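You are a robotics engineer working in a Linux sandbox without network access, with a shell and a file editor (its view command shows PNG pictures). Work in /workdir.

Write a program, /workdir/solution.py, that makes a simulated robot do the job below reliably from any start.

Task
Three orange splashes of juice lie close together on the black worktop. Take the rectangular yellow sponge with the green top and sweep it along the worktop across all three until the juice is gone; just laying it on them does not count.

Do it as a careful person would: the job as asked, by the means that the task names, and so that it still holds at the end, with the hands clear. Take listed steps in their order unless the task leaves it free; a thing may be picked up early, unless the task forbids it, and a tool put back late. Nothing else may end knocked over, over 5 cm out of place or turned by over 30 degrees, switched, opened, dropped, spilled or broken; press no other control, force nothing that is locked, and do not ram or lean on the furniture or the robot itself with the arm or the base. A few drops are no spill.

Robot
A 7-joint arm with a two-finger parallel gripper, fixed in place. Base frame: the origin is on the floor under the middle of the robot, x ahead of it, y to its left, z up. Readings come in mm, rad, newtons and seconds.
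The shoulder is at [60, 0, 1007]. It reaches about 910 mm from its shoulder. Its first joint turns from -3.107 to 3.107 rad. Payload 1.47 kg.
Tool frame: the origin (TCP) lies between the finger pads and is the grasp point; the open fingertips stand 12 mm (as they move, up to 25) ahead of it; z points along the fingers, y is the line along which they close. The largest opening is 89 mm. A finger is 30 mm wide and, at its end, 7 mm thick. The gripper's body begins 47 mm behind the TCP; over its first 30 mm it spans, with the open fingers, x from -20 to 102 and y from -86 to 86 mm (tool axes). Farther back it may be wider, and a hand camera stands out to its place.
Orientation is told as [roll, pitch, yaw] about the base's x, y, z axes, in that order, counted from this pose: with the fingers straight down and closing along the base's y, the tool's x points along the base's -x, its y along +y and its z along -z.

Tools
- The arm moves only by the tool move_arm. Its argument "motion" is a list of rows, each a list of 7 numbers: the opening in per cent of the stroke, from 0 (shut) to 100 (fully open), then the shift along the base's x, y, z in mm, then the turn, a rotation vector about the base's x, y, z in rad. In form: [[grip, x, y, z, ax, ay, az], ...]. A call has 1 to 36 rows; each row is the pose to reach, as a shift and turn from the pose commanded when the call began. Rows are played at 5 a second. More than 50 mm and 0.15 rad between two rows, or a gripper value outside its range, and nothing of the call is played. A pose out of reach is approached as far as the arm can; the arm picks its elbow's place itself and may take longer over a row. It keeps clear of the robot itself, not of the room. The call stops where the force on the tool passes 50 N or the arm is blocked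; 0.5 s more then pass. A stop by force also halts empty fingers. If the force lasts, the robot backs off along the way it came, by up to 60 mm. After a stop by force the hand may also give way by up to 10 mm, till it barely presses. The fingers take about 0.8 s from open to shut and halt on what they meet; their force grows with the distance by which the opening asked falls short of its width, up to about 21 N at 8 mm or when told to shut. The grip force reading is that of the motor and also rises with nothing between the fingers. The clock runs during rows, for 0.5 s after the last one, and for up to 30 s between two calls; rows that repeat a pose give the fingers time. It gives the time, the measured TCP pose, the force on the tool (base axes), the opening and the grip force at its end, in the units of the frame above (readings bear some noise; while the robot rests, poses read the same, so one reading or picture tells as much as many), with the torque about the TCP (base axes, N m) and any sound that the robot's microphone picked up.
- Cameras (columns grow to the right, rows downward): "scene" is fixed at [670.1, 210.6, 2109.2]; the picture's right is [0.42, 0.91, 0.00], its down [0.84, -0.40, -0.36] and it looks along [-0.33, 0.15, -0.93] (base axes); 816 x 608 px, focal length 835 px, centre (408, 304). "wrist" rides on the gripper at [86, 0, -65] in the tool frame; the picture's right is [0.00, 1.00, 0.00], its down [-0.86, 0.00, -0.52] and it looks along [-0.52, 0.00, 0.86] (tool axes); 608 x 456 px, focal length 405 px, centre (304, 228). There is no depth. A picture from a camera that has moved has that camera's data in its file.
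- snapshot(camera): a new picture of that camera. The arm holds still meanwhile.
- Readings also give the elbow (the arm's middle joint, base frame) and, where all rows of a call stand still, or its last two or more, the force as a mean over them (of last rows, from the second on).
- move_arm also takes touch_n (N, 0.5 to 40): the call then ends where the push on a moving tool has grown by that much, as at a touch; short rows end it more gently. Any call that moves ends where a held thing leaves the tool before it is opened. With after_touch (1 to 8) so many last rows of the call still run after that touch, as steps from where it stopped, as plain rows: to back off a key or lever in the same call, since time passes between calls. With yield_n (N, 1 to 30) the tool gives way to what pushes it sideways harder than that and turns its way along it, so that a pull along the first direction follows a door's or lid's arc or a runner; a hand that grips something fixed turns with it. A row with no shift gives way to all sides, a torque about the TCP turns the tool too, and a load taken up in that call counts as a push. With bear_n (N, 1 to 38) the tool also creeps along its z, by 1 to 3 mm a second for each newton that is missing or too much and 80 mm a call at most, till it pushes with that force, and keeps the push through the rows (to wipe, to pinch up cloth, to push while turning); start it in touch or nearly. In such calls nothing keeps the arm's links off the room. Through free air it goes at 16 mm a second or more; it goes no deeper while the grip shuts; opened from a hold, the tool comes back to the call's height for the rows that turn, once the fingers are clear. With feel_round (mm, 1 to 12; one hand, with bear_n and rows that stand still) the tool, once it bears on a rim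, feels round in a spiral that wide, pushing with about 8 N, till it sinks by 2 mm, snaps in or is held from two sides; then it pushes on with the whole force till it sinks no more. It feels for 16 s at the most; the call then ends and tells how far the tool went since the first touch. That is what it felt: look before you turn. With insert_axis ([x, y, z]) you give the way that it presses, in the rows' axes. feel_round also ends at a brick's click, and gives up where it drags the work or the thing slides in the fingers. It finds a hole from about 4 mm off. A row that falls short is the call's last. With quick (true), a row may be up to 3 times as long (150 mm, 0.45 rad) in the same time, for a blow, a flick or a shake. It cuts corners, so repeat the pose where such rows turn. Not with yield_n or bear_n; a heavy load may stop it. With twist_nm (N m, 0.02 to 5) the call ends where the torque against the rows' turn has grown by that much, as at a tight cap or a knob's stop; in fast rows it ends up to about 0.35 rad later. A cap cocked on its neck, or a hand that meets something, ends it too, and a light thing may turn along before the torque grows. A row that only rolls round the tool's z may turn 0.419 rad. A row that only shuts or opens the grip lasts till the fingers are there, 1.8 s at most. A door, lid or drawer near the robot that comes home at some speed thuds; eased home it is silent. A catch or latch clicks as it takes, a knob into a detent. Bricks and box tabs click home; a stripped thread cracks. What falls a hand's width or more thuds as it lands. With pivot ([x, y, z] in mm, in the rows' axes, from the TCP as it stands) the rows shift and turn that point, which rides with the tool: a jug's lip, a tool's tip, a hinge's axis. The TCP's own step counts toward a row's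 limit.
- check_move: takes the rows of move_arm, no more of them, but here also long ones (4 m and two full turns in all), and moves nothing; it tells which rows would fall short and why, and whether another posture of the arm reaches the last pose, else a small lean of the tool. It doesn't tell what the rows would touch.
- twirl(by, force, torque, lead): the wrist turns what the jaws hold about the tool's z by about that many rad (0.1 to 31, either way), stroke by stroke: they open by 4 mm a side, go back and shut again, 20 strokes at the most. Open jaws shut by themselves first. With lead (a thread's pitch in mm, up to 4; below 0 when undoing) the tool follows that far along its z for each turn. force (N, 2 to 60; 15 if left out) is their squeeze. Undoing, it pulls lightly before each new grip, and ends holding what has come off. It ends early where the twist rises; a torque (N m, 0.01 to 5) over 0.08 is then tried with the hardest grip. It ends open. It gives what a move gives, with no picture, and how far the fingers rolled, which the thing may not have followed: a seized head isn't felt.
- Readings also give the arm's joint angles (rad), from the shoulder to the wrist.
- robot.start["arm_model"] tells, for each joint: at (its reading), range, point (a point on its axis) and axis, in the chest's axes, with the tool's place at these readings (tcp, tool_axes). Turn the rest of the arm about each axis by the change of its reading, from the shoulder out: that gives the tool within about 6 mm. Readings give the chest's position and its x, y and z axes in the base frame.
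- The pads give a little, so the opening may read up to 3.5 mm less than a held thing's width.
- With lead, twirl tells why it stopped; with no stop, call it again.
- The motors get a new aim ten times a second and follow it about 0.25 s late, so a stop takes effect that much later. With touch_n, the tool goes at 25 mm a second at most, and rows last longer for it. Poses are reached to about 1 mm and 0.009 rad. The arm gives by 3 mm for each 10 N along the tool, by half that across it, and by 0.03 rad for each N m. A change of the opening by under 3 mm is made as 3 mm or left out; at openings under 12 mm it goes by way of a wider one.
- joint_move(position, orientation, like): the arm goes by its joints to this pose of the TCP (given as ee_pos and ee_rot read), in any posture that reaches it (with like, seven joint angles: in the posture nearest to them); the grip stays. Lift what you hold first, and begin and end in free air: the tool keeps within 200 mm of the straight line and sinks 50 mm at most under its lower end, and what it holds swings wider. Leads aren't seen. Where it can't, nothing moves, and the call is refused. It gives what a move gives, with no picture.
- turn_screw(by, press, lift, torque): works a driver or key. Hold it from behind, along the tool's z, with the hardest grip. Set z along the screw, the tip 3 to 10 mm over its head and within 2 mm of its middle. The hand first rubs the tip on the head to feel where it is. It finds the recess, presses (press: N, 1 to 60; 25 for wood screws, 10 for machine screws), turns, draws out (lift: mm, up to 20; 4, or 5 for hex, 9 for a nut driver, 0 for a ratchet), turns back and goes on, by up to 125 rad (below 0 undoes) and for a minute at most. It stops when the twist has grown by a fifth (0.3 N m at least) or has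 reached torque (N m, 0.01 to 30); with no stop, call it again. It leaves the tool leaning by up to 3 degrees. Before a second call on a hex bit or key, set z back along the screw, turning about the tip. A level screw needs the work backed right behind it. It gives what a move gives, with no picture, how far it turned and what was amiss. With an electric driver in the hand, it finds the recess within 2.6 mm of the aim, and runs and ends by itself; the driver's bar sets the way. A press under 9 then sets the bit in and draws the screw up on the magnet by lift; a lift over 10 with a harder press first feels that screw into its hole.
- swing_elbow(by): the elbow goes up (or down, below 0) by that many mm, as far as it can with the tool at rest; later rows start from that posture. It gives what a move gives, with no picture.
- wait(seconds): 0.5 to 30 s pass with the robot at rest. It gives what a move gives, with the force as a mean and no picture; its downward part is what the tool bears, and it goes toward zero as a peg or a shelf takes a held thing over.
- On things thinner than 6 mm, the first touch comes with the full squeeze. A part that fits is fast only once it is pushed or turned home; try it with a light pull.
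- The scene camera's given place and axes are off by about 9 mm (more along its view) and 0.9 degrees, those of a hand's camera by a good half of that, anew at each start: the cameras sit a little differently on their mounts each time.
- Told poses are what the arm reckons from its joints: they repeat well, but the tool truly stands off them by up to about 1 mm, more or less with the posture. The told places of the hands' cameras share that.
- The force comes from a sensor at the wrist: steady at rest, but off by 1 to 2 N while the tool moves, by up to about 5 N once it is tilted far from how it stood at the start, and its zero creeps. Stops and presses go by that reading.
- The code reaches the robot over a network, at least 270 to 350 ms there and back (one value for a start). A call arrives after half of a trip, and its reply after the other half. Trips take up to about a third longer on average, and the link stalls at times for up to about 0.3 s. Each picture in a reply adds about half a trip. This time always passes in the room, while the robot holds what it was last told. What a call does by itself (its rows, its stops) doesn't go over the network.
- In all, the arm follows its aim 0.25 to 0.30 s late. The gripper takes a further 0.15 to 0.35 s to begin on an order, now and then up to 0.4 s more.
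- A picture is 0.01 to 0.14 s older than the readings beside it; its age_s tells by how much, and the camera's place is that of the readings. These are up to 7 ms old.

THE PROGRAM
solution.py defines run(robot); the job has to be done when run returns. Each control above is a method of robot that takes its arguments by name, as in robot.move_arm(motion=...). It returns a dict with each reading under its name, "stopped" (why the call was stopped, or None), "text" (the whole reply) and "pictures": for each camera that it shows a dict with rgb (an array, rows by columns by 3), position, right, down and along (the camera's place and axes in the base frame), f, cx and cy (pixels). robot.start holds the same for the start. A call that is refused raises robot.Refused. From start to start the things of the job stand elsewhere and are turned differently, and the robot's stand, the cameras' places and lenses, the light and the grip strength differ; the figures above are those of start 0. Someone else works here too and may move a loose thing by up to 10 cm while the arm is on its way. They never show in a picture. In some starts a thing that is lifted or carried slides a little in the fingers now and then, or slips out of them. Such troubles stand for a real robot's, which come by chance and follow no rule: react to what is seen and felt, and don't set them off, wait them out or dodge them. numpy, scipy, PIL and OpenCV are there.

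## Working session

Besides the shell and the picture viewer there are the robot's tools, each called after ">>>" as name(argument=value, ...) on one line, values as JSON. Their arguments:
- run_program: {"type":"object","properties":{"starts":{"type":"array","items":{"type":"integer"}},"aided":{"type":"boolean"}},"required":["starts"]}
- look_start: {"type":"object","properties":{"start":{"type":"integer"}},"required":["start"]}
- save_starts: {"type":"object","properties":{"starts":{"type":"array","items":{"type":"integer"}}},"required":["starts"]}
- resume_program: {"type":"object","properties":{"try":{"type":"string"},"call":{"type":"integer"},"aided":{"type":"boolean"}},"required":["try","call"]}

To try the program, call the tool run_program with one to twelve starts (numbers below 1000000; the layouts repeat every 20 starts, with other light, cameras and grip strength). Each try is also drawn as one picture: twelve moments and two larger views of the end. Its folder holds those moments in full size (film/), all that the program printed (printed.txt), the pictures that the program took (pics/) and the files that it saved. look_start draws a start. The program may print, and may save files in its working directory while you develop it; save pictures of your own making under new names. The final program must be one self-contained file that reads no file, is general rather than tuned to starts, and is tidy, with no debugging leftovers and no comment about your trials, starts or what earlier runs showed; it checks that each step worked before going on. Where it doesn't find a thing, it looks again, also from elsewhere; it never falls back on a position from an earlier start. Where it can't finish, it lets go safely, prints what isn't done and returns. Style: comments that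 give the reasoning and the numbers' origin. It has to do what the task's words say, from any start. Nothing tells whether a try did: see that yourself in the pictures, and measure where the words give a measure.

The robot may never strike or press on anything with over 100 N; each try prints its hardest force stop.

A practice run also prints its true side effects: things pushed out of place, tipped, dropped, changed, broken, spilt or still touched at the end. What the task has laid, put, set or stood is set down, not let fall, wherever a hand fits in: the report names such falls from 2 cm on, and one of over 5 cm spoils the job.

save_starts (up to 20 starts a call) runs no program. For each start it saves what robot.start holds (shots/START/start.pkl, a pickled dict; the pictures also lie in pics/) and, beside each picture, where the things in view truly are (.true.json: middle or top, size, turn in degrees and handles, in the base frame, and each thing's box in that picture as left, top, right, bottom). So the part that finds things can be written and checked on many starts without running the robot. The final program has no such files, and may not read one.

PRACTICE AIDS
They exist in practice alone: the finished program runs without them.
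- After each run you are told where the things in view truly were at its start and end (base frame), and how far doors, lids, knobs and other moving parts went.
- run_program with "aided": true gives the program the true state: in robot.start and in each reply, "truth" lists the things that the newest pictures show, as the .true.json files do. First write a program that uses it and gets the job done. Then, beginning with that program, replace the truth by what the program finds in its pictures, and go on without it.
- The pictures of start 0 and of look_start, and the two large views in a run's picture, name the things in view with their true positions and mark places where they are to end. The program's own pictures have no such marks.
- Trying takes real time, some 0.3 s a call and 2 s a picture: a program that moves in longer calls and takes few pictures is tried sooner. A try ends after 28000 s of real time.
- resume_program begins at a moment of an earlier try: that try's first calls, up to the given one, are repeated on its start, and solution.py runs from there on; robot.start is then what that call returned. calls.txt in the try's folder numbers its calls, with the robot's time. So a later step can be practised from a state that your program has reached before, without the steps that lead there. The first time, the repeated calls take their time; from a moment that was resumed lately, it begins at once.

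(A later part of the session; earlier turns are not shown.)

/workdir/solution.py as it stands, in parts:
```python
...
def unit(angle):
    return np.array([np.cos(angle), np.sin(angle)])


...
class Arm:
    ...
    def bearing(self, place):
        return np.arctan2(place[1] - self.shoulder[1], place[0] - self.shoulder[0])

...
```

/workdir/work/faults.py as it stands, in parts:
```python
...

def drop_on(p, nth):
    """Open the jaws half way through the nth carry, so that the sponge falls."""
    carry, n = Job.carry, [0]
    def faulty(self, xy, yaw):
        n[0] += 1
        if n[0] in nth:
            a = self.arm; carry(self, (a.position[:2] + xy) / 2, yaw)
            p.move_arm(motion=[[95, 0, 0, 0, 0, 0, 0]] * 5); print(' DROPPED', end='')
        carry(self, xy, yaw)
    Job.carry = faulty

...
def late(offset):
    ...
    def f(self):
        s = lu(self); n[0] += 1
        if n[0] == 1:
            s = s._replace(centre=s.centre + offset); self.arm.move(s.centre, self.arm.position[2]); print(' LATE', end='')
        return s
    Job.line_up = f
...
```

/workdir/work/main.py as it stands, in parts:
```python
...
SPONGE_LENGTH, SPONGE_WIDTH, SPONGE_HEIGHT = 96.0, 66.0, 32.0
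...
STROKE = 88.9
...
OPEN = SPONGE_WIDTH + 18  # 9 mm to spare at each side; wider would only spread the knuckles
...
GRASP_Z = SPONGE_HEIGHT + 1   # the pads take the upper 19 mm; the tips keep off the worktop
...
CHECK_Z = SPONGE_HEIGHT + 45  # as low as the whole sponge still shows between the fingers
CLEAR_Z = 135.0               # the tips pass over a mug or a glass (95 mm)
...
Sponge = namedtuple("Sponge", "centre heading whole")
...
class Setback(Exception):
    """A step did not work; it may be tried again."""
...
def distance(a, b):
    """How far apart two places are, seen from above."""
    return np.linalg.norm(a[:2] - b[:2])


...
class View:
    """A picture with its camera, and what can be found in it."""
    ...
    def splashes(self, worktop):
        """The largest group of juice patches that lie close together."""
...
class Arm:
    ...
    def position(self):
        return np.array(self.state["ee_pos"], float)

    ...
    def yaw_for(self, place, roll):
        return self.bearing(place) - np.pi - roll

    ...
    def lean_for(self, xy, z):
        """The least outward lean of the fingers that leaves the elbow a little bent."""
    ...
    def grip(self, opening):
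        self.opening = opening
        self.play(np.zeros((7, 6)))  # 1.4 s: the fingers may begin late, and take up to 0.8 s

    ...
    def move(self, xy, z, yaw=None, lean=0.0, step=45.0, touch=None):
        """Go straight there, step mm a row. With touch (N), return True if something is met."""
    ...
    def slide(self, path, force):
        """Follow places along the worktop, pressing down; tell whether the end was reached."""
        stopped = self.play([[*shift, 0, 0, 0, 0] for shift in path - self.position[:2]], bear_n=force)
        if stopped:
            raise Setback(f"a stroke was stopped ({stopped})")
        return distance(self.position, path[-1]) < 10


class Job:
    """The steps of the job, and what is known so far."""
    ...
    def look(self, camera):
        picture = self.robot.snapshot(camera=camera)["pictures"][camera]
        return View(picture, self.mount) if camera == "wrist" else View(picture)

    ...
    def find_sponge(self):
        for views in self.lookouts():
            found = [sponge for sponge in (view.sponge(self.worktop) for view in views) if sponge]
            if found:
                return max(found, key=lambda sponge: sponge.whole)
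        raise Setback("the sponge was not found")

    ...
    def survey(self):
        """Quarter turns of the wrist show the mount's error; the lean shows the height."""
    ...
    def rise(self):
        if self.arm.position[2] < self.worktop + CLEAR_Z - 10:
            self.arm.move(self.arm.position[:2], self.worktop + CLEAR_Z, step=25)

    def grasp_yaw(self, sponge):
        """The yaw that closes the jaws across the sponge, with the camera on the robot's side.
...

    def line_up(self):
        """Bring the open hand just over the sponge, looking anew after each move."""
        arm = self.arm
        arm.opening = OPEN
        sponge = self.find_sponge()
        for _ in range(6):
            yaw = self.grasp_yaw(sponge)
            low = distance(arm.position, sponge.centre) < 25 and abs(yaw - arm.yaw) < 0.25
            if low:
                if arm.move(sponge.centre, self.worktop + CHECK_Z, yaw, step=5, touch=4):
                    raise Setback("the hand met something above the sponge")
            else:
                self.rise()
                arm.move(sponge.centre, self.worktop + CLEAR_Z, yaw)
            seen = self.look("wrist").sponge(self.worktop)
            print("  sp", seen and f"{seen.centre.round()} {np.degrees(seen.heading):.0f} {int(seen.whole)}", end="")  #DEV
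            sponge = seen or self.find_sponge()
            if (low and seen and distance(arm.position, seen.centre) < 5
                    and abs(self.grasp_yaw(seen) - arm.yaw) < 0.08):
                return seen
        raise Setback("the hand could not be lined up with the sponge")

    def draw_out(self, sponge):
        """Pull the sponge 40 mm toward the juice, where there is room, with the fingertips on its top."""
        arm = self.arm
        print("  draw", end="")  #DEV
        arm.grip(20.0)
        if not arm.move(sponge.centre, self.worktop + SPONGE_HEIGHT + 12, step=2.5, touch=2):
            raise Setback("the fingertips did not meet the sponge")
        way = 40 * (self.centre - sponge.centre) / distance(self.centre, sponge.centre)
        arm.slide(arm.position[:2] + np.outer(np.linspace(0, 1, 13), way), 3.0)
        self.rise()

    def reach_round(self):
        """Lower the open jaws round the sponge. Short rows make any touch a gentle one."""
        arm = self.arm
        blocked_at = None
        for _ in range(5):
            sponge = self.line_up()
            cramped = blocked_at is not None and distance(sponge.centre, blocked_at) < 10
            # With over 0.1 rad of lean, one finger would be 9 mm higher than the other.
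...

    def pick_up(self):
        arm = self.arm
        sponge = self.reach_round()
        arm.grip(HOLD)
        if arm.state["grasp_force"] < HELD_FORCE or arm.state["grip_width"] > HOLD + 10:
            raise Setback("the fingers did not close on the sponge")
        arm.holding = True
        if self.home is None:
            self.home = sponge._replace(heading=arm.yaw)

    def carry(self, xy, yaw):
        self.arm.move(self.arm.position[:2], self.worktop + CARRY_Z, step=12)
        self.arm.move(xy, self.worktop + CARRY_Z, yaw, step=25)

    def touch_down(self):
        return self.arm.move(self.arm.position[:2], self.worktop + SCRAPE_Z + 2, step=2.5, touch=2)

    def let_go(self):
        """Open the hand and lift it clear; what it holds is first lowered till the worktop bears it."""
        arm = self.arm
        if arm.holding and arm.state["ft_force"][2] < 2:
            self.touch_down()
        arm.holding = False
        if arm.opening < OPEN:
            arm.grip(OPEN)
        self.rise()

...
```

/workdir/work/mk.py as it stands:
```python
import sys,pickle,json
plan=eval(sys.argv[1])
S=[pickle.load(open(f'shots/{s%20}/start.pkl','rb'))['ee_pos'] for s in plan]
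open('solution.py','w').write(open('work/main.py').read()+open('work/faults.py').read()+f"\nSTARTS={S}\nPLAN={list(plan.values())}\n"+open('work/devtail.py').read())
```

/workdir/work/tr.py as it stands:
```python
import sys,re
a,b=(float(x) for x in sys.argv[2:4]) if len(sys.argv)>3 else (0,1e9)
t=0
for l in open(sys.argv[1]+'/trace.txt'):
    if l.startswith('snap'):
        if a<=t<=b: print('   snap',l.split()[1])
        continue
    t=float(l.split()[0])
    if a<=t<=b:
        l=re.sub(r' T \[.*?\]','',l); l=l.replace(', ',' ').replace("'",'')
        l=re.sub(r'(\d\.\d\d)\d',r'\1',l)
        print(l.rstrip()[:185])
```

View /workdir/work/m.png

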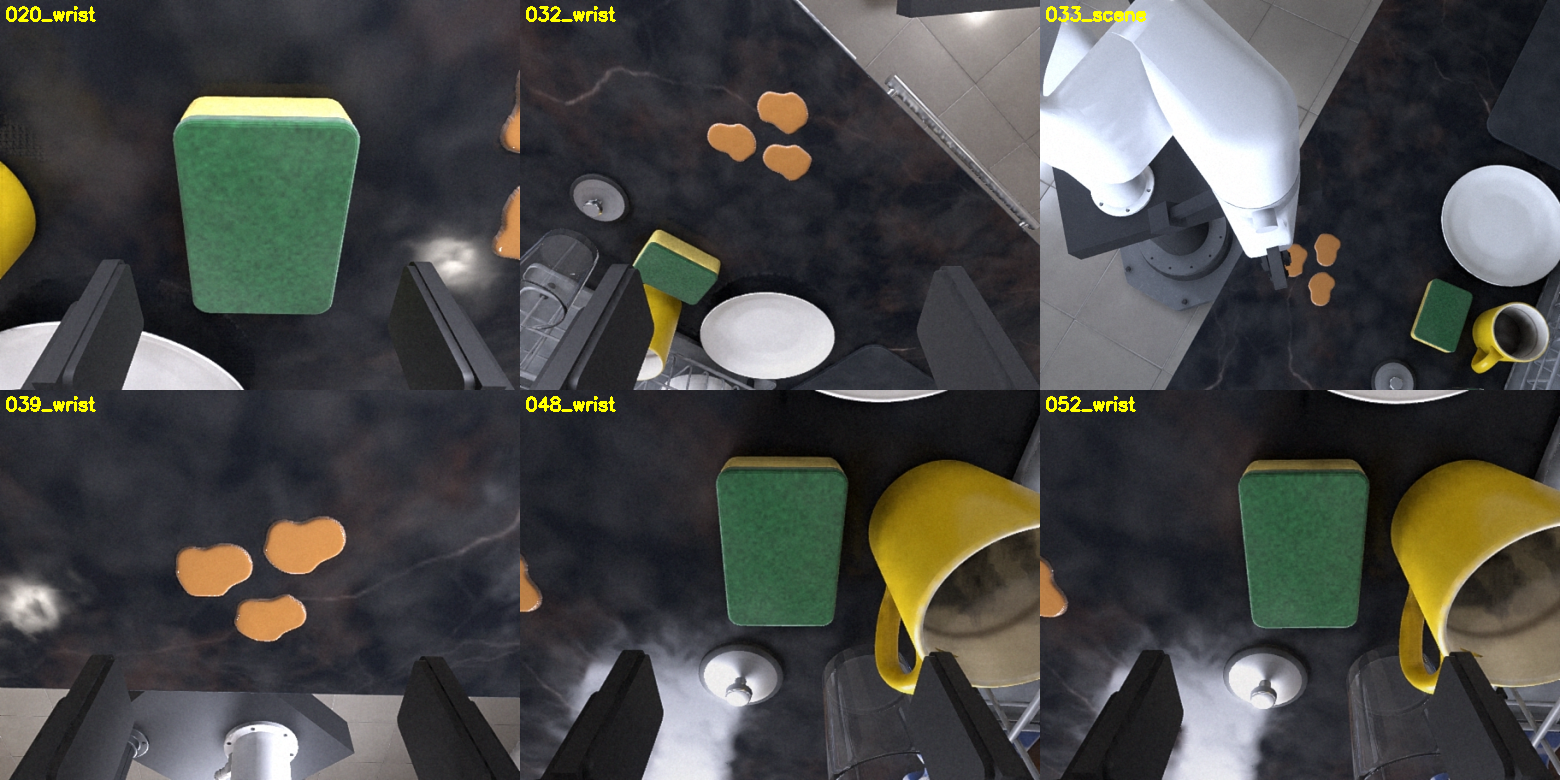

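```bash
cd /workdir && cp work/main.py work/main_v2.py && python - <<'EOF'
s=open('work/main.py').read()
old=s[s.index('    def line_up(self):'):s.index('    def pick_up(self):')]
new='''    def line_up(self):
        """Bring the open hand just over the sponge, looking anew after each move.

        Returns the sponge, and whether the hand came down without meeting anything.
        """
        arm = self.arm
        arm.opening = OPEN
        sponge = self.find_sponge()
        for _ in range(6):
            yaw = self.grasp_yaw(sponge)
            low = distance(arm.position, sponge.centre) < 25 and abs(yaw - arm.yaw) < 0.25
            if not low:
                self.rise()
                arm.move(sponge.centre, self.worktop + CLEAR_Z, yaw)
            elif arm.move(sponge.centre, self.worktop + CHECK_Z, yaw, step=5, touch=4):
                self.rise()
                return self.find_sponge(), False
            seen = self.look("wrist").sponge(self.worktop)
            print("  sp", seen and f"{seen.centre.round()} {np.degrees(seen.heading):.0f} {int(seen.whole)}", end="")  #DEV
            sponge = seen or self.find_sponge()
            if (low and seen and distance(arm.position, seen.centre) < 5
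                    and abs(self.grasp_yaw(seen) - arm.yaw) < 0.08):
                return seen, True
        raise Setback("the hand could not be lined up with the sponge")

    def draw_out(self, sponge):
        """Pull the sponge 40 mm toward the juice, where there is room, with the fingertips on its top."""
        arm = self.arm
        print("  draw", end="")  #DEV
        arm.grip(20.0)  # narrower than the sponge, so they fit wherever it does
        arm.move(sponge.centre, arm.position[2])
        met = arm.move(sponge.centre, self.worktop + SPONGE_HEIGHT + 12, step=2.5, touch=2)
        if not met or arm.position[2] > self.worktop + SPONGE_HEIGHT + 35:  # the tips are 25 mm lower
            raise Setback("the fingertips did not come down on the sponge")
        way = 40 * (self.centre - sponge.centre) / distance(self.centre, sponge.centre)
        arm.slide(arm.position[:2] + np.outer(np.linspace(0, 1, 13), way), 3.0)
        self.rise()

    def reach_round(self):
        """Lower the open jaws round the sponge. Short rows make any touch a gentle one."""
        arm = self.arm
        blocked_at = None
        for _ in range(5):
            sponge, room = self.line_up()
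            # A touch may only mean that the sponge was moved; if it was not, something is in the way.
            cramped = not room or (blocked_at is not None and distance(sponge.centre, blocked_at) < 10)
            # With over 0.1 rad of lean, one finger would be 9 mm higher than the other.
            too_far = arm.lean_for(sponge.centre, self.worktop + GRASP_Z) > 0.1
            if cramped or too_far or not sponge.whole:
                self.draw_out(sponge)
            elif arm.move(sponge.centre, self.worktop + GRASP_Z, self.grasp_yaw(sponge), step=3, touch=3):
                blocked_at = sponge.centre
                self.rise()
            else:
                return sponge
        raise Setback("the jaws do not get round the sponge")

'''
s=s.replace(old,new)
open('work/main.py','w').write(s)
f=open('work/faults.py').read()
f=f.replace('''        s = lu(self); n[0] += 1
        if n[0] == 1:''','''        s, room = lu(self); n[0] += 1
        if n[0] == 1:''').replace('''print(' LATE', end='')
        return s''','''print(' LATE', end='')
        return s, room''')
f=f.replace('def drop_on','''def drag(p, rel, heading_deg=None):
    """Turn the sponge where it lies, push it to juice centre + rel with the fingertips, and start afresh."""
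    j = Job(p); j.survey(); a = j.arm
    if heading_deg is not None:
        j.pick_up(); xy = j.centre + np.array([70., 110.])
        j.carry(xy, j.grasp_yaw(Sponge(xy, np.radians(heading_deg), True))); j.let_go()
    s, _ = j.line_up(); a.grip(20.0)
    a.move(s.centre, j.worktop + SPONGE_HEIGHT + 12, step=2.5, touch=2)
    xy = j.centre + np.array(rel, float)
    a.slide(np.linspace(a.position[:2], xy, 30), 3.0); j.rise()
    s = j.look('wrist').sponge(j.worktop)
    a.opening = STROKE; a.move([330, 250], 1180, a.yaw_for([330, 250], np.copysign(2.4, a.state['joint angles'][6])))
    p.start = {**p.start, **{k: v for k, v in a.state.items() if k != 'pictures'}}
    print('\\nstaged for', xy.round(), 'got', s)

def drop_on''')
open('work/faults.py','w').write(f)
EOF
python - <<'EOF'
import pickle,json,numpy as np,glob
for s in range(20):
    t=json.load(open(glob.glob(f'/workdir/shots/{s}/pics/*scene.true.json')[0]))
    if s==0: print(t)
    break
EOF
```

```text
{'time_s': 0.0, 'things': [{'name': 'sponge', 'centre': [551.0, 459.0, 916.0], 'corners': [[598.0, 485.0, 903.0], [509.0, 493.0, 917.0], [504.0, 433.0, 903.0], [593.0, 426.0, 903.0]], 'top_z': 932.0, 'box': [516, 446, 585, 526]}]}
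```

```bash
cd /workdir && python - <<'EOF'
import pickle,json,numpy as np,glob,sys
sys.path.insert(0,'work')
src=open('work/main.py').read(); exec(src)
for s in range(20):
    t=json.load(open(glob.glob(f'/workdir/shots/{s}/pics/*scene.true.json')[0]))['things'][0]
    st=pickle.load(open(f'shots/{s}/start.pkl','rb'))
    sp=View(st['pictures']['scene']).splashes(900)
    c=np.mean([x.centre for x in sp],0) if sp else np.array([np.nan]*2)
    cs=np.array(t['corners'])[:,:2]; e=[cs[1]-cs[0],cs[2]-cs[1]]; e=max(e,key=np.linalg.norm)
    print(s,len(sp),c.round(),t['centre'][:2],(np.array(t['centre'][:2])-c).round(),round(np.degrees(np.arctan2(e[1],e[0]))%180),'r',round(np.hypot(t['centre'][0]-60,t['centre'][1])))
EOF
```

```text
0 3 [489. 351.] [551.0, 459.0] [ 62. 108.] 175 r 672
1 3 [371. 400.] [484.0, 533.0] [113. 133.] 170 r 681
2 4 [339. 369.] [452.0, 500.0] [113. 131.] 89 r 635
3 3 [401. 360.] [503.0, 458.0] [102.  98.] 39 r 637
4 3 [347. 318.] [454.0, 385.0] [107.  67.] 39 r 551
5 3 [346. 389.] [457.0, 484.0] [111.  95.] 56 r 626
6 3 [439. 308.] [503.0, 405.0] [64. 97.] 126 r 600
7 3 [408. 312.] [528.0, 422.0] [120. 110.] 114 r 630
8 3 [353. 305.] [435.0, 424.0] [ 82. 119.] 137 r 566
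9 3 [340. 314.] [430.0, 436.0] [ 90. 122.] 29 r 572
10 3 [341. 309.] [439.0, 409.0] [ 98. 100.] 142 r 558
11 3 [397. 356.] [499.0, 449.0] [102.  93.] 63 r 628
12 3 [391. 339.] [486.0, 466.0] [ 95. 127.] 70 r 631
13 3 [452. 369.] [532.0, 478.0] [ 80. 109.] 51 r 672
14 3 [411. 278.] [467.0, 378.0] [ 56. 100.] 166 r 555
15 2 [391. 353.] [653.0, 317.0] [262. -36.] 38 r 672
16 3 [382. 406.] [491.0, 518.0] [109. 112.] 69 r 674
17 3 [380. 343.] [470.0, 461.0] [ 90. 118.] 1 r 617
18 3 [362. 315.] [445.0, 417.0] [ 83. 102.] 108 r 568
19 3 [422. 318.] [522.0, 433.0] [100. 115.] 116 r 633
```

View /workdir/shots/15/pics/000_scene.png

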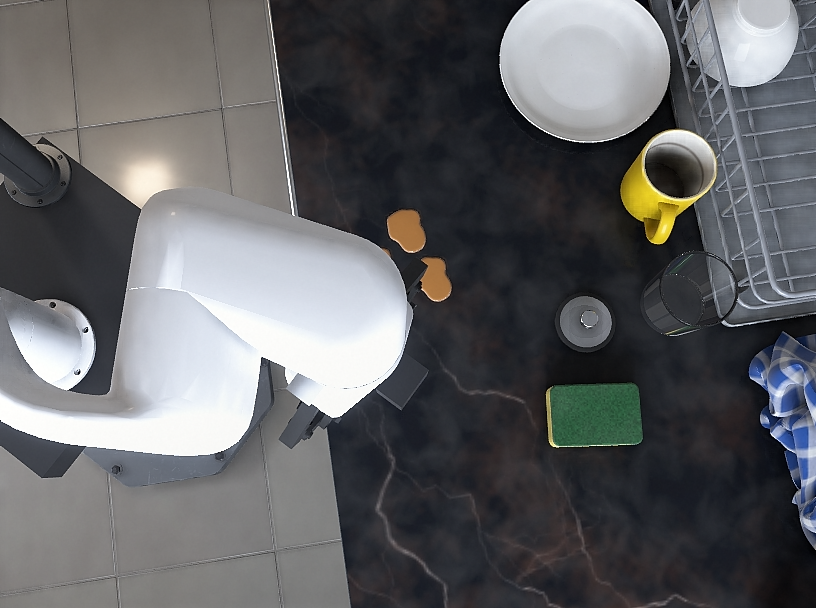

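```bash
cd /workdir && python - <<'EOF'
f=open('work/faults.py').read()
f=f.replace('def drop_on','''def push_out(p, mm):
    """Carry the sponge outward with a leaning hand's fingertips."""
    j = Job(p); j.survey(); a = j.arm
    s, _ = j.line_up(); a.grip(20.0); out = unit(a.bearing(s.centre))
    a.move(s.centre - 10 * out, j.worktop + 90, lean=0.5)
    a.move(s.centre - 10 * out, j.worktop + SPONGE_HEIGHT + 10, lean=0.5, step=2.5, touch=2)
    z = a.position[2] - 3
    a.move(a.position[:2], z, lean=0.5, step=2.5)
    a.move(a.position[:2] + mm * out, z, lean=0.5, step=4)
    a.move(a.position[:2], j.worktop + CLEAR_Z, lean=0.5)
    s = j.look('wrist').sponge(j.worktop)
    a.opening = STROKE; a.move([330, 250], 1180, a.yaw_for([330, 250], np.copysign(2.4, a.state['joint angles'][6])))
    p.start = {**p.start, **{k: v for k, v in a.state.items() if k != 'pictures'}}
    print('\\nstaged', s)

def drop_on''')
open('work/faults.py','w').write(f)
EOF
python work/mk.py "{8:'place(p,(125,160),140)',4:'drag(p,(160,125),90)',10:'drag(p,(60,170),0)',15:'push_out(p,95)',14:'stale({7:np.array([60,-50]),9:np.array([-30,20])})'}" && python -c "import ast;ast.parse(open('solution.py').read())"
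```

```text
(no output)
```

>>> run_program(starts=[8,4,10,15,14])

```text
start 8: the program ran to its end; ended at 164 s after 70 calls; force stops 0; side effects: none; picture: runs/009_start8/film.png
truly, at the start (base frame, mm): sponge middle [435.0, 424.0, 916.0]; dirty plate middle [381.0, 614.0, 910.0], turned -45.0 degrees; used mug middle [541.0, 520.0, 947.0], turned -65.0 degrees
truly, at the end (base frame, mm): sponge middle [458.0, 436.0, 916.0]; sink plug middle [555.0, 364.0, 913.0], turned -45.0 degrees; used mug middle [545.0, 525.0, 947.0], turned -65.0 degrees; drinking glass middle [622.0, 438.0, 946.0], turned -45.0 degrees; dirty plate middle [381.0, 614.0, 910.0], turned -45.0 degrees
truly, parts that move: top drawer unit drawer slides from 0 (shut) to 475 (open) mm: 0 at the start, 0 to 0 on the way, 0 at the end
  cal 899.3 12 0.21  sp [434. 423.] 137 1  sp [436. 423.] 137 1
staged at [485. 465.]
  cal 899.5 12 0.17  sp [481. 466.] 140 1  draw  sp [457. 436.] 140 1  film 0.042 0
The juice is gone and the sponge is back in its place.

start 4: the program ran to its end; ended at 211 s after 86 calls; force stops 0; side effects: none; picture: runs/009_start4/film.png
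truly, at the start (base frame, mm): sponge middle [454.0, 385.0, 916.0]; dishwasher program dial middle [7.0, 513.0, 777.0], turned to 0.0 degrees (shut 0.0, open 240.0); dirty plate middle [381.0, 615.0, 910.0], turned -45.0 degrees
truly, at the end (base frame, mm): sponge middle [484.0, 408.0, 916.0]; sink plug middle [565.0, 360.0, 913.0], turned -57.0 degrees; used mug middle [541.0, 520.0, 947.0], turned -65.0 degrees; dirty plate middle [381.0, 615.0, 910.0], turned -45.0 degrees
truly, parts that move: dishwasher program dial turns from 0 (shut) to 240 (open) degrees: 0 at the start, 0 to 0 on the way, 0 at the end; top drawer unit drawer slides from 0 (shut) to 475 (open) mm: 0 at the start, 0 to 0 on the way, 0 at the end; second drawer unit drawer slides from 0 (shut) to 475 (open) mm: 0 at the start, 0 to 0 on the way, 0 at the end
  cal 899.8 12 0.26  sp [454. 384.] 39 1  sp [453. 383.] 40 1  sp [430. 415.] 93 1
staged for [520. 430.] got Sponge(centre=array([516.39050293, 430.88684082]), heading=np.float64(1.5730702146167215), whole=True)
  cal 899.2 12 0.24  sp [516. 431.] 90 1  sp [516. 430.] 90 1  sp [516. 429.] 90 1  draw  sp [484. 404.] 90 1  film 0.042 0
The juice is gone and the sponge is back in its place.

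start 10: the program ran to its end; ended at 178 s after 75 calls; force stops 0; side effects: none; picture: runs/009_start10/film.png
truly, at the start (base frame, mm): sponge middle [439.0, 409.0, 916.0]; dirty plate middle [381.0, 614.0, 910.0], turned -45.0 degrees; used mug middle [541.0, 520.0, 947.0], turned -65.0 degrees
truly, at the end (base frame, mm): sponge middle [425.0, 475.0, 916.0]; sink plug middle [555.0, 364.0, 913.0], turned -45.0 degrees; used mug middle [541.0, 520.0, 947.0], turned -65.0 degrees; drinking glass middle [622.0, 438.0, 946.0], turned -45.0 degrees; dirty plate middle [382.0, 614.0, 910.0], turned -46.0 degrees
truly, parts that move: top drawer unit drawer slides from 0 (shut) to 475 (open) mm: 0 at the start, 0 to 0 on the way, 0 at the end
  cal 899.7 12 0.3  sp [440. 409.] 142 1  sp [441. 408.] 143 1  sp [438. 411.] 142 1  sp [437. 412.] 143 1  sp [430. 416.] 0 1
staged for [420. 476.] got Sponge(centre=array([421.87786865, 474.00964355]), heading=np.float64(0.007227632985258207), whole=True)
  cal 899.7 12 0.37  sp [422. 474.] 0 1  sp [422. 474.] 0 1  film 0.045 0
The juice is gone and the sponge is back in its place.

start 15: the program ran to its end; ended at 194 s after 79 calls; force stops 0; side effects: none; picture: runs/009_start15/film.png
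truly, at the start (base frame, mm): sponge middle [653.0, 317.0, 916.0]; sink plug middle [590.0, 400.0, 913.0], turned -45.0 degrees; top drawer unit drawer middle [584.0, 316.0, 782.0], slid to 0.0 (shut 0.0, open 475.0); drinking glass middle [657.0, 474.0, 946.0], turned -45.0 degrees; used mug middle [576.0, 555.0, 947.0], turned -65.0 degrees
truly, at the end (base frame, mm): sponge middle [659.0, 356.0, 916.0]; sink plug middle [590.0, 400.0, 913.0], turned -45.0 degrees; used mug middle [576.0, 555.0, 947.0], turned -65.0 degrees; drinking glass middle [657.0, 474.0, 946.0], turned -45.0 degrees; dirty plate middle [416.0, 650.0, 910.0], turned -45.0 degrees
truly, parts that move: top drawer unit drawer slides from 0 (shut) to 475 (open) mm: 0 at the start, 0 to 0 on the way, 0 at the end; second drawer unit drawer slides from 0 (shut) to 475 (open) mm: 0 at the start, 0 to 0 on the way, 0 at the end; dial turns from 0 (shut) to 355 (open) degrees: 0 at the start, 0 to 0 on the way, 0 at the end
  cal 898.7 12 0.37  sp [652. 316.] 38 1  sp [653. 316.] 38 1
staged Sponge(centre=array([735.61560059, 361.5111084 ]), heading=np.float64(0.6831884376051882), whole=False)
  cal 898.9 12 0.38  sp [732. 358.] 39 1  sp [733. 359.] 39 1  draw  sp [696. 356.] 40 1  draw  sp [657. 354.] 40 1  film 0.04 0
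The juice is gone and the sponge is back in its place.

start 14: the program ran to its end; ended at 97 s after 37 calls; force stops 0; side effects: none; picture: runs/009_start14/film.png
truly, at the start (base frame, mm): sponge middle [467.0, 378.0, 916.0]; dirty plate middle [416.0, 579.0, 910.0], turned -45.0 degrees
truly, at the end (base frame, mm): sponge middle [467.0, 376.0, 916.0]; sink plug middle [590.0, 329.0, 913.0], turned -45.0 degrees; used mug middle [576.0, 484.0, 947.0], turned -65.0 degrees; dirty plate middle [416.0, 579.0, 910.0], turned -45.0 degrees
truly, parts that move: top drawer unit drawer slides from 0 (shut) to 475 (open) mm: 0 at the start, 0 to 0 on the way, 0 at the end
  cal 899.0 12 0.33  sp [468. 377.] 167 1  sp [467. 377.] 167 1  sp [464. 377.] 166 1  film 0.045 0
The juice is gone and the sponge is back in its place.
```

```bash
cd /workdir && python work/tr.py runs/009_start10 16 50 | cut -c1-190; echo; python work/tr.py runs/009_start15 55 150 | cut -c1-200
```

```text
19.3 6 {} [431.1 416.4 1034.2] [0.00 0.00 2.48] F [0.3 0.0 -0.1] w 84.0 0.1 q [0.48 0.30 0.43 1.48 -0.13 1.38 1.58]
   snap wrist
23.0 12 {touch_n: 4} [440.8 409.1 976.7] [-0.00 -0.00 2.48] F [0.1 0.2 0.1] w 84.0 0.1 q [0.46 0.31 0.42 1.63 -0.13 1.21 1.56]
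   snap wrist
25.3 5 {} [439.9 409.0 1035.2] [-0.00 -0.00 2.48] F [0.1 0.1 -0.2] w 84.0 0.1 q [0.47 0.29 0.42 1.49 -0.12 1.37 1.55]
31.0 24 {} [441.5 408.1 1035.3] [0.00 0.00 -0.90] F [0.0 0.3 0.4] w 84.0 0.0 q [0.20 0.35 0.76 1.49 -0.24 1.38 -1.25]
32.6 4 {} [440.9 407.7 1034.8] [-0.00 0.0 -0.65] F [0.0 0.2 0.0] w 84.0 0.1 q [0.18 0.37 0.79 1.48 -0.26 1.39 -1.49]
   snap wrist
36.4 12 {touch_n: 4} [437.5 411.7 975.6] [-0.00 0.0 -0.65] F [0.1 0.1 0.0] w 84.0 0.0 q [0.17 0.38 0.78 1.63 -0.28 1.24 -1.47]
   snap wrist
40.7 15 {touch_n: 3} [436.7 410.8 933.2] [-0.00 0.0 -0.66] F [0.1 0.1 0.1] w 84.0 0.0 q [0.18 0.42 0.76 1.71 -0.31 1.13 -1.44]
43.7 7 {} [437.5 411.7 935.4] [0.00 -0.00 -0.66] F [-0.2 -0.5 3.8] w 47.2 7.4 q [0.18 0.41 0.76 1.71 -0.31 1.13 -1.44]
45.6 5 {} [437.0 410.8 968.0] [-0.00 0.00 -0.66] F [0.1 0.1 -0.2] w 46.7 6.4 q [0.18 0.39 0.77 1.64 -0.28 1.23 -1.46]
48.0 8 {} [430.4 415.6 971.2] [0.00 0.0 0.00] F [0.2 0.0 0.0] w 46.7 5.7 q [0.10 0.41 0.88 1.65 -0.33 1.23 -2.07]

55.6 4 {} [415.0 302.1 1040.5] [-0.00 0.0 2.35] F [-0.2 0.0 0.1] w 88.8 0.1 q [0.87 -0.04 -0.16 1.88 -0.00 1.30 1.49]
   snap wrist
60.0 15 {} [419.8 364.4 1040.4] [0.0 -0.00 -2.35] F [-0.1 0.0 -0.3] w 88.8 0.0 q [0.85 0.11 -0.07 1.69 0.00 1.33 -0.00]
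   snap wrist
62.6 6 {} [369.2 327.5 1043.2] [-0.00 0.45 -2.32] F [-0.8 0.0 0.7] w 88.8 0.1 q [0.90 -0.42 -0.08 2.39 -0.05 0.70 0.03]
   snap wrist
67.7 18 {} [359.7 371.5 1040.1] [-0.00 -0.00 -0.75] F [-0.1 -0.2 0.0] w 88.8 0.0 q [1.08 -0.00 -0.18 1.83 -0.00 1.31 -1.48]
   snap wrist
   snap wrist
   snap scene
75.1 24 {} [563.5 364.2 1036.2] [-0.14 0.13 2.79] F [-0.3 0.1 0.5] w 84.0 0.0 q [1.01 0.37 -0.48 1.46 0.16 1.15 0.86]
80.0 20 {} [722.7 357.7 1033.8] [-0.08 -0.36 0.70] F [-0.3 -0.3 0.5] w 84.0 0.1 q [0.77 0.89 -0.69 0.77 0.58 1.23 2.75]
   snap wrist
83.9 12 {touch_n: 4} [732.4 358.1 976.3] [-0.05 -0.31 0.69] F [-0.6 -0.2 0.5] w 84.0 0.1 q [0.73 0.99 -0.65 0.72 0.59 1.23 2.75]
   snap wrist
87.6 7 {} [732.3 358.2 976.4] [-0.05 -0.31 0.69] F [-0.6 -0.3 0.5] w 20.4 0.1 q [0.73 0.99 -0.65 0.72 0.59 1.23 2.75]
89.3 4 {} [733.0 358.6 976.4] [-0.06 -0.30 0.69] F [-0.5 -0.2 0.5] w 20.4 0.2 q [0.72 1.00 -0.65 0.70 0.59 1.23 2.76]
92.2 14 {touch_n: 2} [732.9 359.1 957.9] [-0.06 -0.30 0.69] F [-0.6 0.0 1.9] w 20.4 0.0 q [0.74 1.00 -0.65 0.76 0.59 1.19 2.76] stopped in row 10: the force on the tool changed by as mu
95.7 13 {bear_n: 3.0} [694.3 356.9 954.9] [-0.06 -0.30 0.69] F [1.4 0.2 4.1] w 20.4 0.0 q [0.92 0.81 -0.7 1.14 0.56 1.03 2.71]
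97.9 6 {} [694.3 357.2 1031.6] [-0.04 -0.26 0.68] F [-0.5 0.0 0.4] w 20.4 0.1 q [0.77 0.88 -0.66 0.74 0.54 1.37 2.79]
   snap wrist
   snap scene
102.2 12 {touch_n: 4} [694.6 355.7 976.6] [-0.03 -0.18 0.70] F [-0.2 -0.1 0.4] w 83.6 0.0 q [0.75 0.94 -0.63 0.74 0.53 1.36 2.77]
   snap wrist
106.1 7 {} [694.6 355.6 976.5] [-0.03 -0.18 0.70] F [-0.1 0.1 0.3] w 19.6 0.0 q [0.75 0.94 -0.63 0.74 0.53 1.36 2.77]
107.9 4 {} [696.2 355.3 975.9] [-0.03 -0.18 0.70] F [-0.3 0.1 0.4] w 19.6 0.0 q [0.75 0.95 -0.63 0.73 0.54 1.37 2.77]
111.0 14 {touch_n: 2} [695.2 356.4 956.4] [-0.03 -0.16 0.70] F [-0.1 0.1 2.1] w 19.6 0.0 q [0.75 0.97 -0.63 0.75 0.53 1.34 2.77] stopped in row 11: the force on the tool changed by as m
114.5 13 {bear_n: 3.0} [656.6 353.7 955.1] [-0.03 -0.17 0.70] F [1.5 0.1 3.9] w 19.6 0.0 q [0.93 0.78 -0.67 1.14 0.50 1.19 2.74]
116.6 6 {} [656.2 353.6 1031.6] [-0.02 -0.14 0.70] F [-0.2 0.0 0.4] w 19.6 0.0 q [0.80 0.83 -0.64 0.78 0.48 1.49 2.80]
   snap wrist
   snap scene
121.0 12 {touch_n: 4} [655.3 354.6 976.9] [-0.01 -0.05 0.72] F [0.0 0.0 0.1] w 84.0 0.1 q [0.77 0.92 -0.61 0.74 0.48 1.51 2.78]
   snap wrist
125.7 16 {touch_n: 3} [656.5 353.5 931.2] [0.00 -0.00 0.72] F [0.1 0.1 0.1] w 84.0 0.0 q [0.75 1.00 -0.59 0.71 0.49 1.51 2.79]
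128.8 7 {} [657.1 353.9 934.4] [0.00 -0.01 0.72] F [-0.4 -0.2 2.8] w 46.4 7.7 q [0.75 0.99 -0.59 0.72 0.49 1.50 2.78]
131.3 5 {} [656.7 353.4 967.2] [-0.01 -0.05 0.72] F [0.0 0.0 -0.1] w 46.8 6.0 q [0.77 0.93 -0.60 0.75 0.47 1.49 2.78]
134.2 10 {} [467.5 338.6 970.1] [0.00 -0.00 1.33] F [0.4 0.0 -0.5] w 43.9 6.7 q [1.28 0.24 -0.65 1.78 0.16 1.16 2.38]
138.2 18 {touch_n: 2} [468.1 338.7 937.8] [0.00 -0.00 1.33] F [0.3 -0.2 1.0] w 44.5 7.4 q [1.26 0.27 -0.63 1.84 0.19 1.08 2.36] stopped in row 15: the force on the tool changed by as mu
146.3 36 {bear_n: 5.0} [467.5 339.8 931.9] [0.00 -0.00 1.33] F [-2.1 0.6 4.5] w 46.8 7.7 q [1.17 0.26 -0.53 1.85 0.16 1.06 2.38]
```

View /workdir/runs/009_start4/film.png

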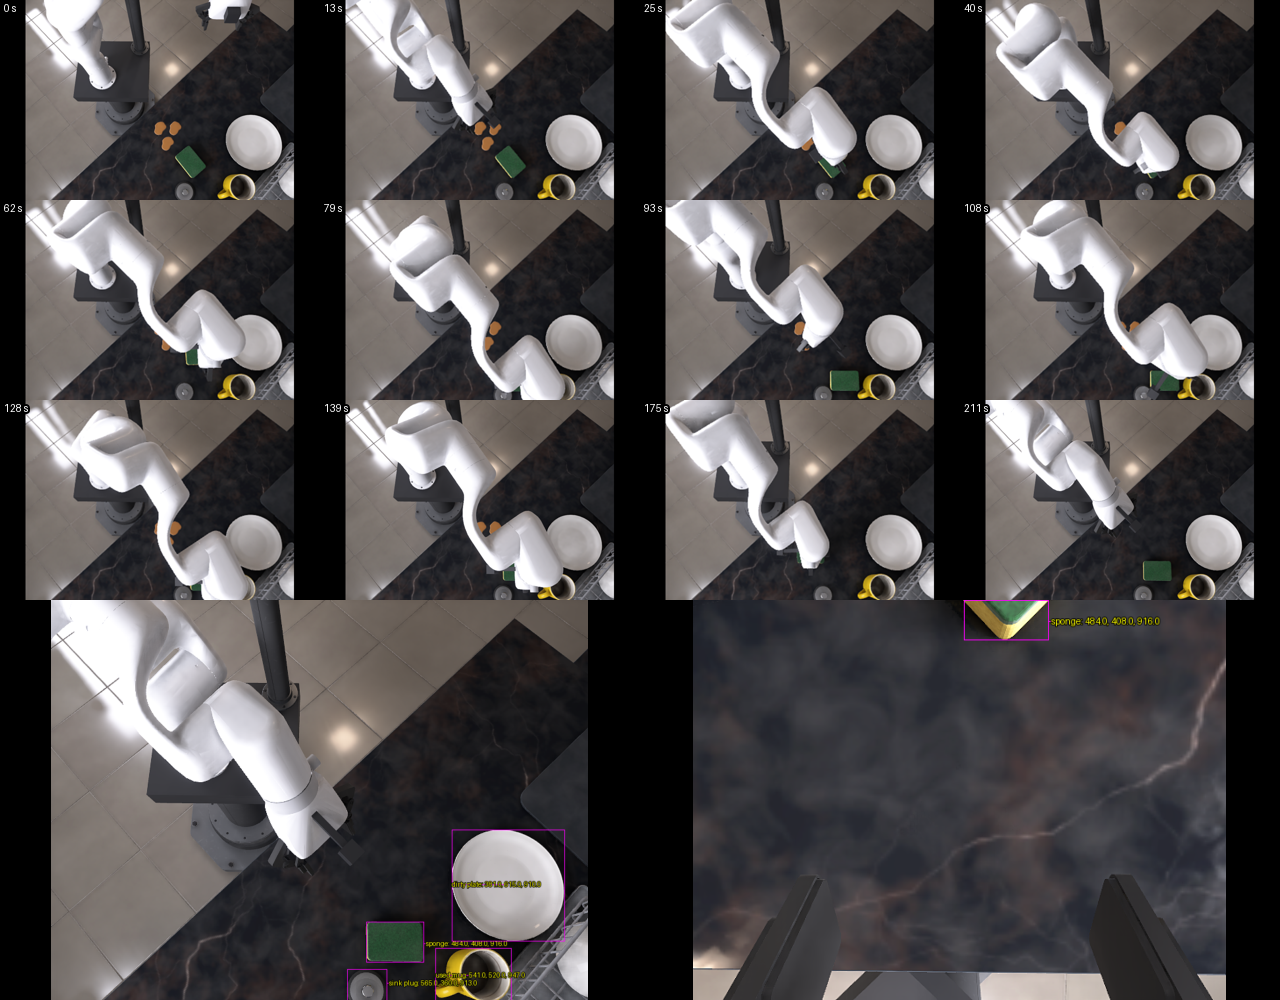

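```bash
cd /workdir && python - <<'EOF'
f=open('work/faults.py').read()
f=f.replace('def drop_on','''def blind(nj, ns):
    """The first looks show no juice, and no sponge."""
    sp, ju, n = View.sponge, View.splashes, [0, 0]
    def f(self, w):
        n[0] += 1
        return None if n[0] <= ns else sp(self, w)
    def g(self, w):
        n[1] += 1
        return [] if n[1] <= nj else ju(self, w)
    View.sponge, View.splashes = f, g

def drop_on''')
open('work/faults.py','w').write(f)
EOF
python work/mk.py "{14:'stale({1:np.array([60,-50]),2:np.array([60,-50]),4:np.array([-30,20])})',2:'drop_on(p,(2,))',3:'blind(6,4)',16:'blind(4,6)',6:'weak_first((1,2,3,4))'}" && python -c "import ast;ast.parse(open('solution.py').read())"
```

```text
(no output)
```

>>> run_program(starts=[14,2,3,16,6])

```text
start 14: the program ran to its end; ended at 117 s after 43 calls; force stops 0; side effects: none; picture: runs/010_start14/film.png
truly, at the start (base frame, mm): sponge middle [467.0, 378.0, 916.0]; dirty plate middle [416.0, 579.0, 910.0], turned -45.0 degrees
truly, at the end (base frame, mm): sponge middle [467.0, 376.0, 916.0]; sink plug middle [590.0, 329.0, 913.0], turned -45.0 degrees; used mug middle [576.0, 484.0, 947.0], turned -65.0 degrees; dirty plate middle [416.0, 579.0, 910.0], turned -45.0 degrees
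truly, parts that move: top drawer unit drawer slides from 0 (shut) to 475 (open) mm: 0 at the start, 0 to 0 on the way, 0 at the end
  cal 899.0 12 0.33 SHIFT SHIFT  sp [495. 369.] 77 0 SHIFT  sp [439. 396.] 166 1  sp [465. 377.] 166 1  sp [466. 377.] 166 1  sp [464. 377.] 166 1  film 0.043 0
The juice is gone and the sponge is back in its place.

start 2: the program ran to its end; ended at 119 s after 46 calls; force stops 0; side effects: none; picture: runs/010_start2/film.png
truly, at the start (base frame, mm): sponge middle [452.0, 500.0, 916.0]; sink plug middle [555.0, 435.0, 913.0], turned -45.0 degrees; used mug middle [541.0, 590.0, 947.0], turned -65.0 degrees; drinking glass middle [622.0, 509.0, 946.0], turned -45.0 degrees; dirty plate middle [381.0, 685.0, 910.0], turned -45.0 degrees
truly, at the end (base frame, mm): sponge middle [452.0, 500.0, 916.0]; sink plug middle [555.0, 435.0, 913.0], turned -45.0 degrees; used mug middle [541.0, 590.0, 947.0], turned -65.0 degrees; drinking glass middle [622.0, 509.0, 946.0], turned -45.0 degrees; dirty plate middle [381.0, 685.0, 910.0], turned -45.0 degrees
  cal 900.4 12 0.49  sp [452. 499.] 89 1  sp [452. 499.] 89 1 DROPPEDSetback: the sponge slipped out of the fingers.
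  sp [440. 423.] 87 1  film 0.039 0
The juice is gone and the sponge is back in its place.

start 3: the program ran to its end; ended at 130 s after 54 calls; force stops 0; side effects: none; picture: runs/010_start3/film.png
truly, at the start (base frame, mm): sponge middle [503.0, 458.0, 916.0]
truly, at the end (base frame, mm): sponge middle [503.0, 458.0, 916.0]; sink plug middle [590.0, 400.0, 913.0], turned -45.0 degrees; used mug middle [576.0, 555.0, 947.0], turned -65.0 degrees; top drawer unit drawer middle [584.0, 316.0, 782.0], slid to 0.0 (shut 0.0, open 475.0); drinking glass middle [657.0, 474.0, 946.0], turned -45.0 degrees; dirty plate middle [416.0, 650.0, 910.0], turned -45.0 degrees
truly, parts that move: top drawer unit drawer slides from 0 (shut) to 475 (open) mm: 0 at the start, 0 to 0 on the way, 0 at the end; dishwasher start button slides from 0 (shut) to 2 (open) mm: -0 at the start, -0 to -0 on the way, -0 at the end; second drawer unit drawer slides from 0 (shut) to 475 (open) mm: 0 at the start, 0 to 0 on the way, 0 at the end
  cal 900.5 12 0.26  sp [502. 458.] 39 1  sp [502. 458.] 39 1  sp [501. 457.] 39 1  film 0.04 0
The juice is gone and the sponge is back in its place.

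start 16: the program ran to its end; ended at 113 s after 50 calls; force stops 0; side effects: none; picture: runs/010_start16/film.png
truly, at the start (base frame, mm): sponge middle [491.0, 518.0, 916.0]
truly, at the end (base frame, mm): sponge middle [491.0, 518.0, 916.0]; sink plug middle [590.0, 470.0, 913.0], turned -45.0 degrees; used mug middle [576.0, 626.0, 947.0], turned -65.0 degrees; drinking glass middle [658.0, 544.0, 946.0], turned -45.0 degrees; dirty plate middle [416.0, 721.0, 910.0], turned -45.0 degrees
truly, parts that move: top drawer unit drawer slides from 0 (shut) to 475 (open) mm: 0 at the start, 0 to 0 on the way, 0 at the end; dishwasher start button slides from 0 (shut) to 2 (open) mm: -0 at the start, -0 to -0 on the way, -0 at the end
  cal 901.1 12 0.3  sp [491. 517.] 68 1  sp [491. 516.] 68 1  film 0.043 0
The juice is gone and the sponge is back in its place.

start 6: the program ran to its end; ended at 82 s after 37 calls; force stops 0; side effects: none; picture: runs/010_start6/film.png
truly, at the start (base frame, mm): sponge middle [503.0, 405.0, 916.0]
truly, at the end (base frame, mm): sponge middle [502.0, 407.0, 916.0]; sink plug middle [626.0, 364.0, 913.0], turned -45.0 degrees; used mug middle [611.0, 520.0, 947.0], turned -65.0 degrees; top drawer unit drawer middle [619.0, 280.0, 782.0], slid to 0.0 (shut 0.0, open 475.0); drinking glass middle [693.0, 439.0, 946.0], turned -45.0 degrees; dirty plate middle [452.0, 615.0, 910.0], turned -45.0 degrees
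truly, parts that move: top drawer unit drawer slides from 0 (shut) to 475 (open) mm: 0 at the start, 0 to 0 on the way, 0 at the end; second drawer unit drawer slides from 0 (shut) to 475 (open) mm: 0 at the start, 0 to 0 on the way, 0 at the end
  cal 899.8 12 0.19  sp [502. 406.] 126 1  sp [503. 404.] 126 1  sp [503. 404.] 126 1  film 0.042 0
The juice is gone and the sponge is back in its place.
```

```bash
cd /workdir && cat work/fin.py; python work/fin.py runs/010_ runs/009_
```

```text
"""before/after top views of the juice for a batch of runs + trace digest"""
import sys,pickle,glob,re,numpy as np,cv2
sys.path.insert(0,'/workdir/work'); import main
def top(p,L,c,half=75):
    v=main.View(p,L['mount']); g=np.arange(-half,half)
    pts=np.stack(np.meshgrid(c[0]+g,c[1]+g,indexing='ij'),-1)
    u=v.to_pixels(pts,L['worktop']).astype(np.float32)
    return cv2.remap(p['rgb'],u[...,0],u[...,1],cv2.INTER_LINEAR)
tiles=[]
for d in sorted(sum((glob.glob(f'runs/{a}*') for a in sys.argv[1:]),[]),key=lambda d:(d[5:8],int(d.split('start')[1]))):
    L=pickle.load(open(d+'/log.pkl','rb')); J=L['juice']; c=(J.min(0)+J.max(0))/2
    W=[s[2] for s in L['shots'] if s[0]=='wrist']
    a,b=top(W[2],L,c),top(W[-1],L,c)
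    b=np.clip(b*(110/np.median(b)),0,255).astype(np.uint8)
    t=np.vstack([a[::2,::2].repeat(1,0),]); t=np.hstack([t,np.zeros_like(t)])
    t=np.vstack([t,b])[:,:,::-1].copy(); cv2.putText(t,d.split('start')[1],(78,40),0,.6,(0,255,255),2); tiles.append(t)
    T=open(d+'/trace.txt').read().splitlines()
    td=[re.findall(r'\[(.*?)\]',l)[0].split(', ')[2] for l in T if 'touch_n\': 2' in l]
    wz=[float(re.findall(r'\[(.*?)\]',l)[0].split(', ')[2]) for l in T if 'bear_n' in l]
    gf=[float(re.search(r' w (\S+) (\S+)',l)[2]) for l in T if ' w ' in l and float(re.search(r' w (\S+)',l)[1])<60]
    print(d[5:],'touch',td,'wipe z',min(wz,default=0),max(wz,default=0),'grip',min(gf,default=0),max(gf,default=0))
while len(tiles)%6: tiles.append(tiles[0]*0)
im=np.vstack([np.hstack(tiles[k:k+6]) for k in range(0,len(tiles),6)])
k=1.5 if len(tiles)<=12 else 1
cv2.imwrite('work/m.png',cv2.resize(im,None,fx=k,fy=k,interpolation=cv2.INTER_CUBIC))Traceback (most recent call last):
  File "/workdir/work/fin.py", line 23, in <module>
    im=np.vstack([np.hstack(tiles[k:k+6]) for k in range(0,len(tiles),6)])
    return _nx.concatenate(arrs, 0, dtype=dtype, casting=casting)
           ~~~~~~~~~~~~~~~^^^^^^^^^^^^^^^^^^^^^^^^^^^^^^^^^^^^^^^
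ValueError: need at least one array to concatenate
```

```bash
cd /workdir && python work/fin.py 010_ 009_
```

```text
009_start4 touch ['938.4', '957.0', '956.9', '939.0', '938.4'] wipe z 934.1 956.2 grip 0.0 7.9
009_start8 touch ['967.8', '958.1', '938.6', '937.4'] wipe z 932.6 955.5 grip 0.0 7.7
009_start10 touch ['939.1', '957.1', '940.0', '939.2'] wipe z 933.5 955.9 grip 0.0 7.4
009_start14 touch ['938.0', '937.4'] wipe z 932.0 932.5 grip 6.3 8.2
009_start15 touch ['958.0', '957.9', '956.4', '937.8', '936.3'] wipe z 931.2 955.1 grip 0.0 8.3
010_start2 touch ['939.8', '939.2'] wipe z 934.6 935.0 grip 0.0 7.8
010_start3 touch ['939.3', '939.5'] wipe z 934.2 934.8 grip 5.8 8.0
010_start6 touch ['938.2', '937.5'] wipe z 932.2 933.2 grip 6.3 8.5
010_start14 touch ['937.9', '937.6'] wipe z 931.9 932.6 grip 6.2 8.4
010_start16 touch ['938.6', '938.9'] wipe z 933.5 933.7 grip 6.1 8.0
```

View /workdir/work/m.png

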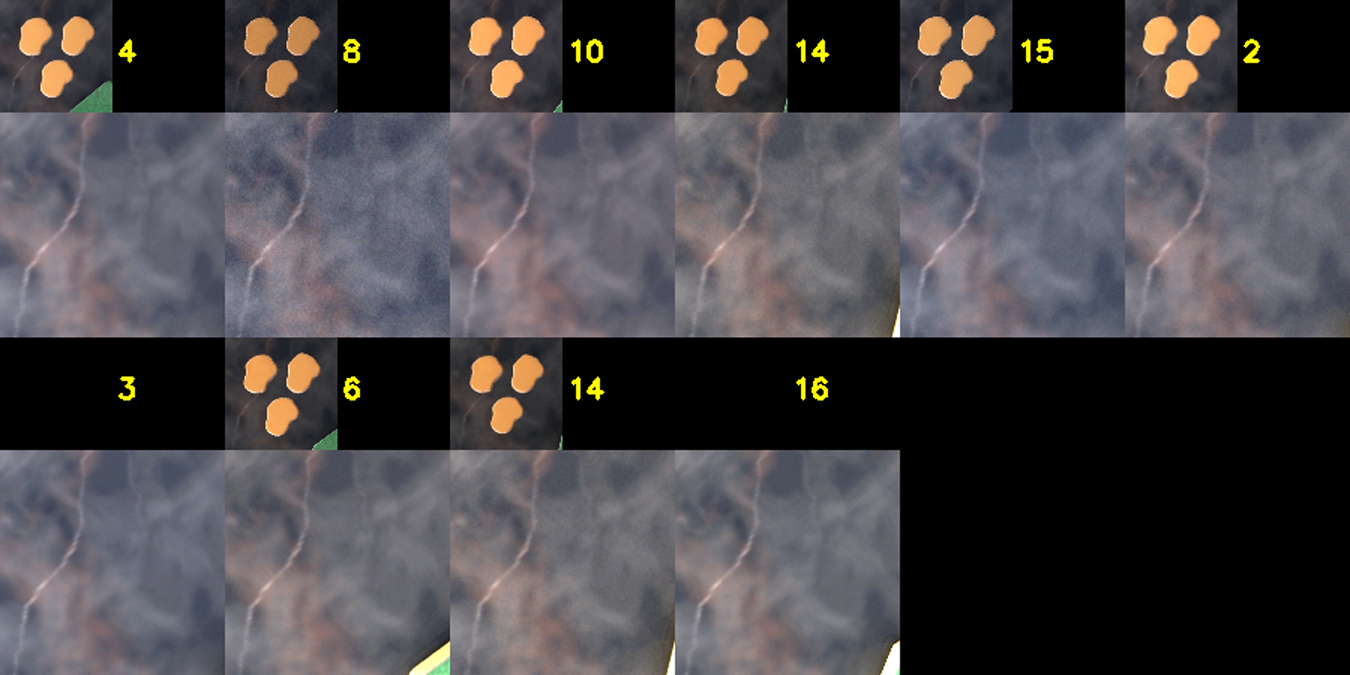

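```bash
cd /workdir && python - <<'EOF'
s=open('work/main.py').read()
def rep(a,b):
    global s
    assert s.count(a)==1,a
    s=s.replace(a,b)
rep('''        if arm.holding and arm.state["ft_force"][2] < 2:
            self.touch_down()
''','''        if arm.holding and arm.position[2] > self.worktop + GRASP_Z + 5:  # any lower, it is down already
            self.touch_down()
''')
rep('''        if not met or arm.position[2] > self.worktop + SPONGE_HEIGHT + 35:  # the tips are 25 mm lower
''','''        # The tips are now 25 mm below the TCP; what they meet 10 mm too early is not the sponge.
        if not met or arm.position[2] > self.worktop + SPONGE_HEIGHT + 35:
''')
open('work/main.py','w').write(s)
EOF
grep -v '#DEV' work/main.py > solution.py; python -m pyflakes solution.py 2>&1 | head; python -c "import solution"; grep -n "print\|open(" solution.py; awk 'length>118' solution.py; wc -l solution.py; cp solution.py work/final_a.py; rm -rf __pycache__
```

```text
python3.13: No module named pyflakes
621:                print(f"While letting go: {why}.")
630:            print(f"Setback: {why}.")
633:            print("The juice is gone and the sponge is back in its place.")
636:        print("Not done: the juice was wiped, but the sponge may not be back, and the result is unchecked.")
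638:        print("Not done: the juice is not all wiped up.")
638 solution.py
```

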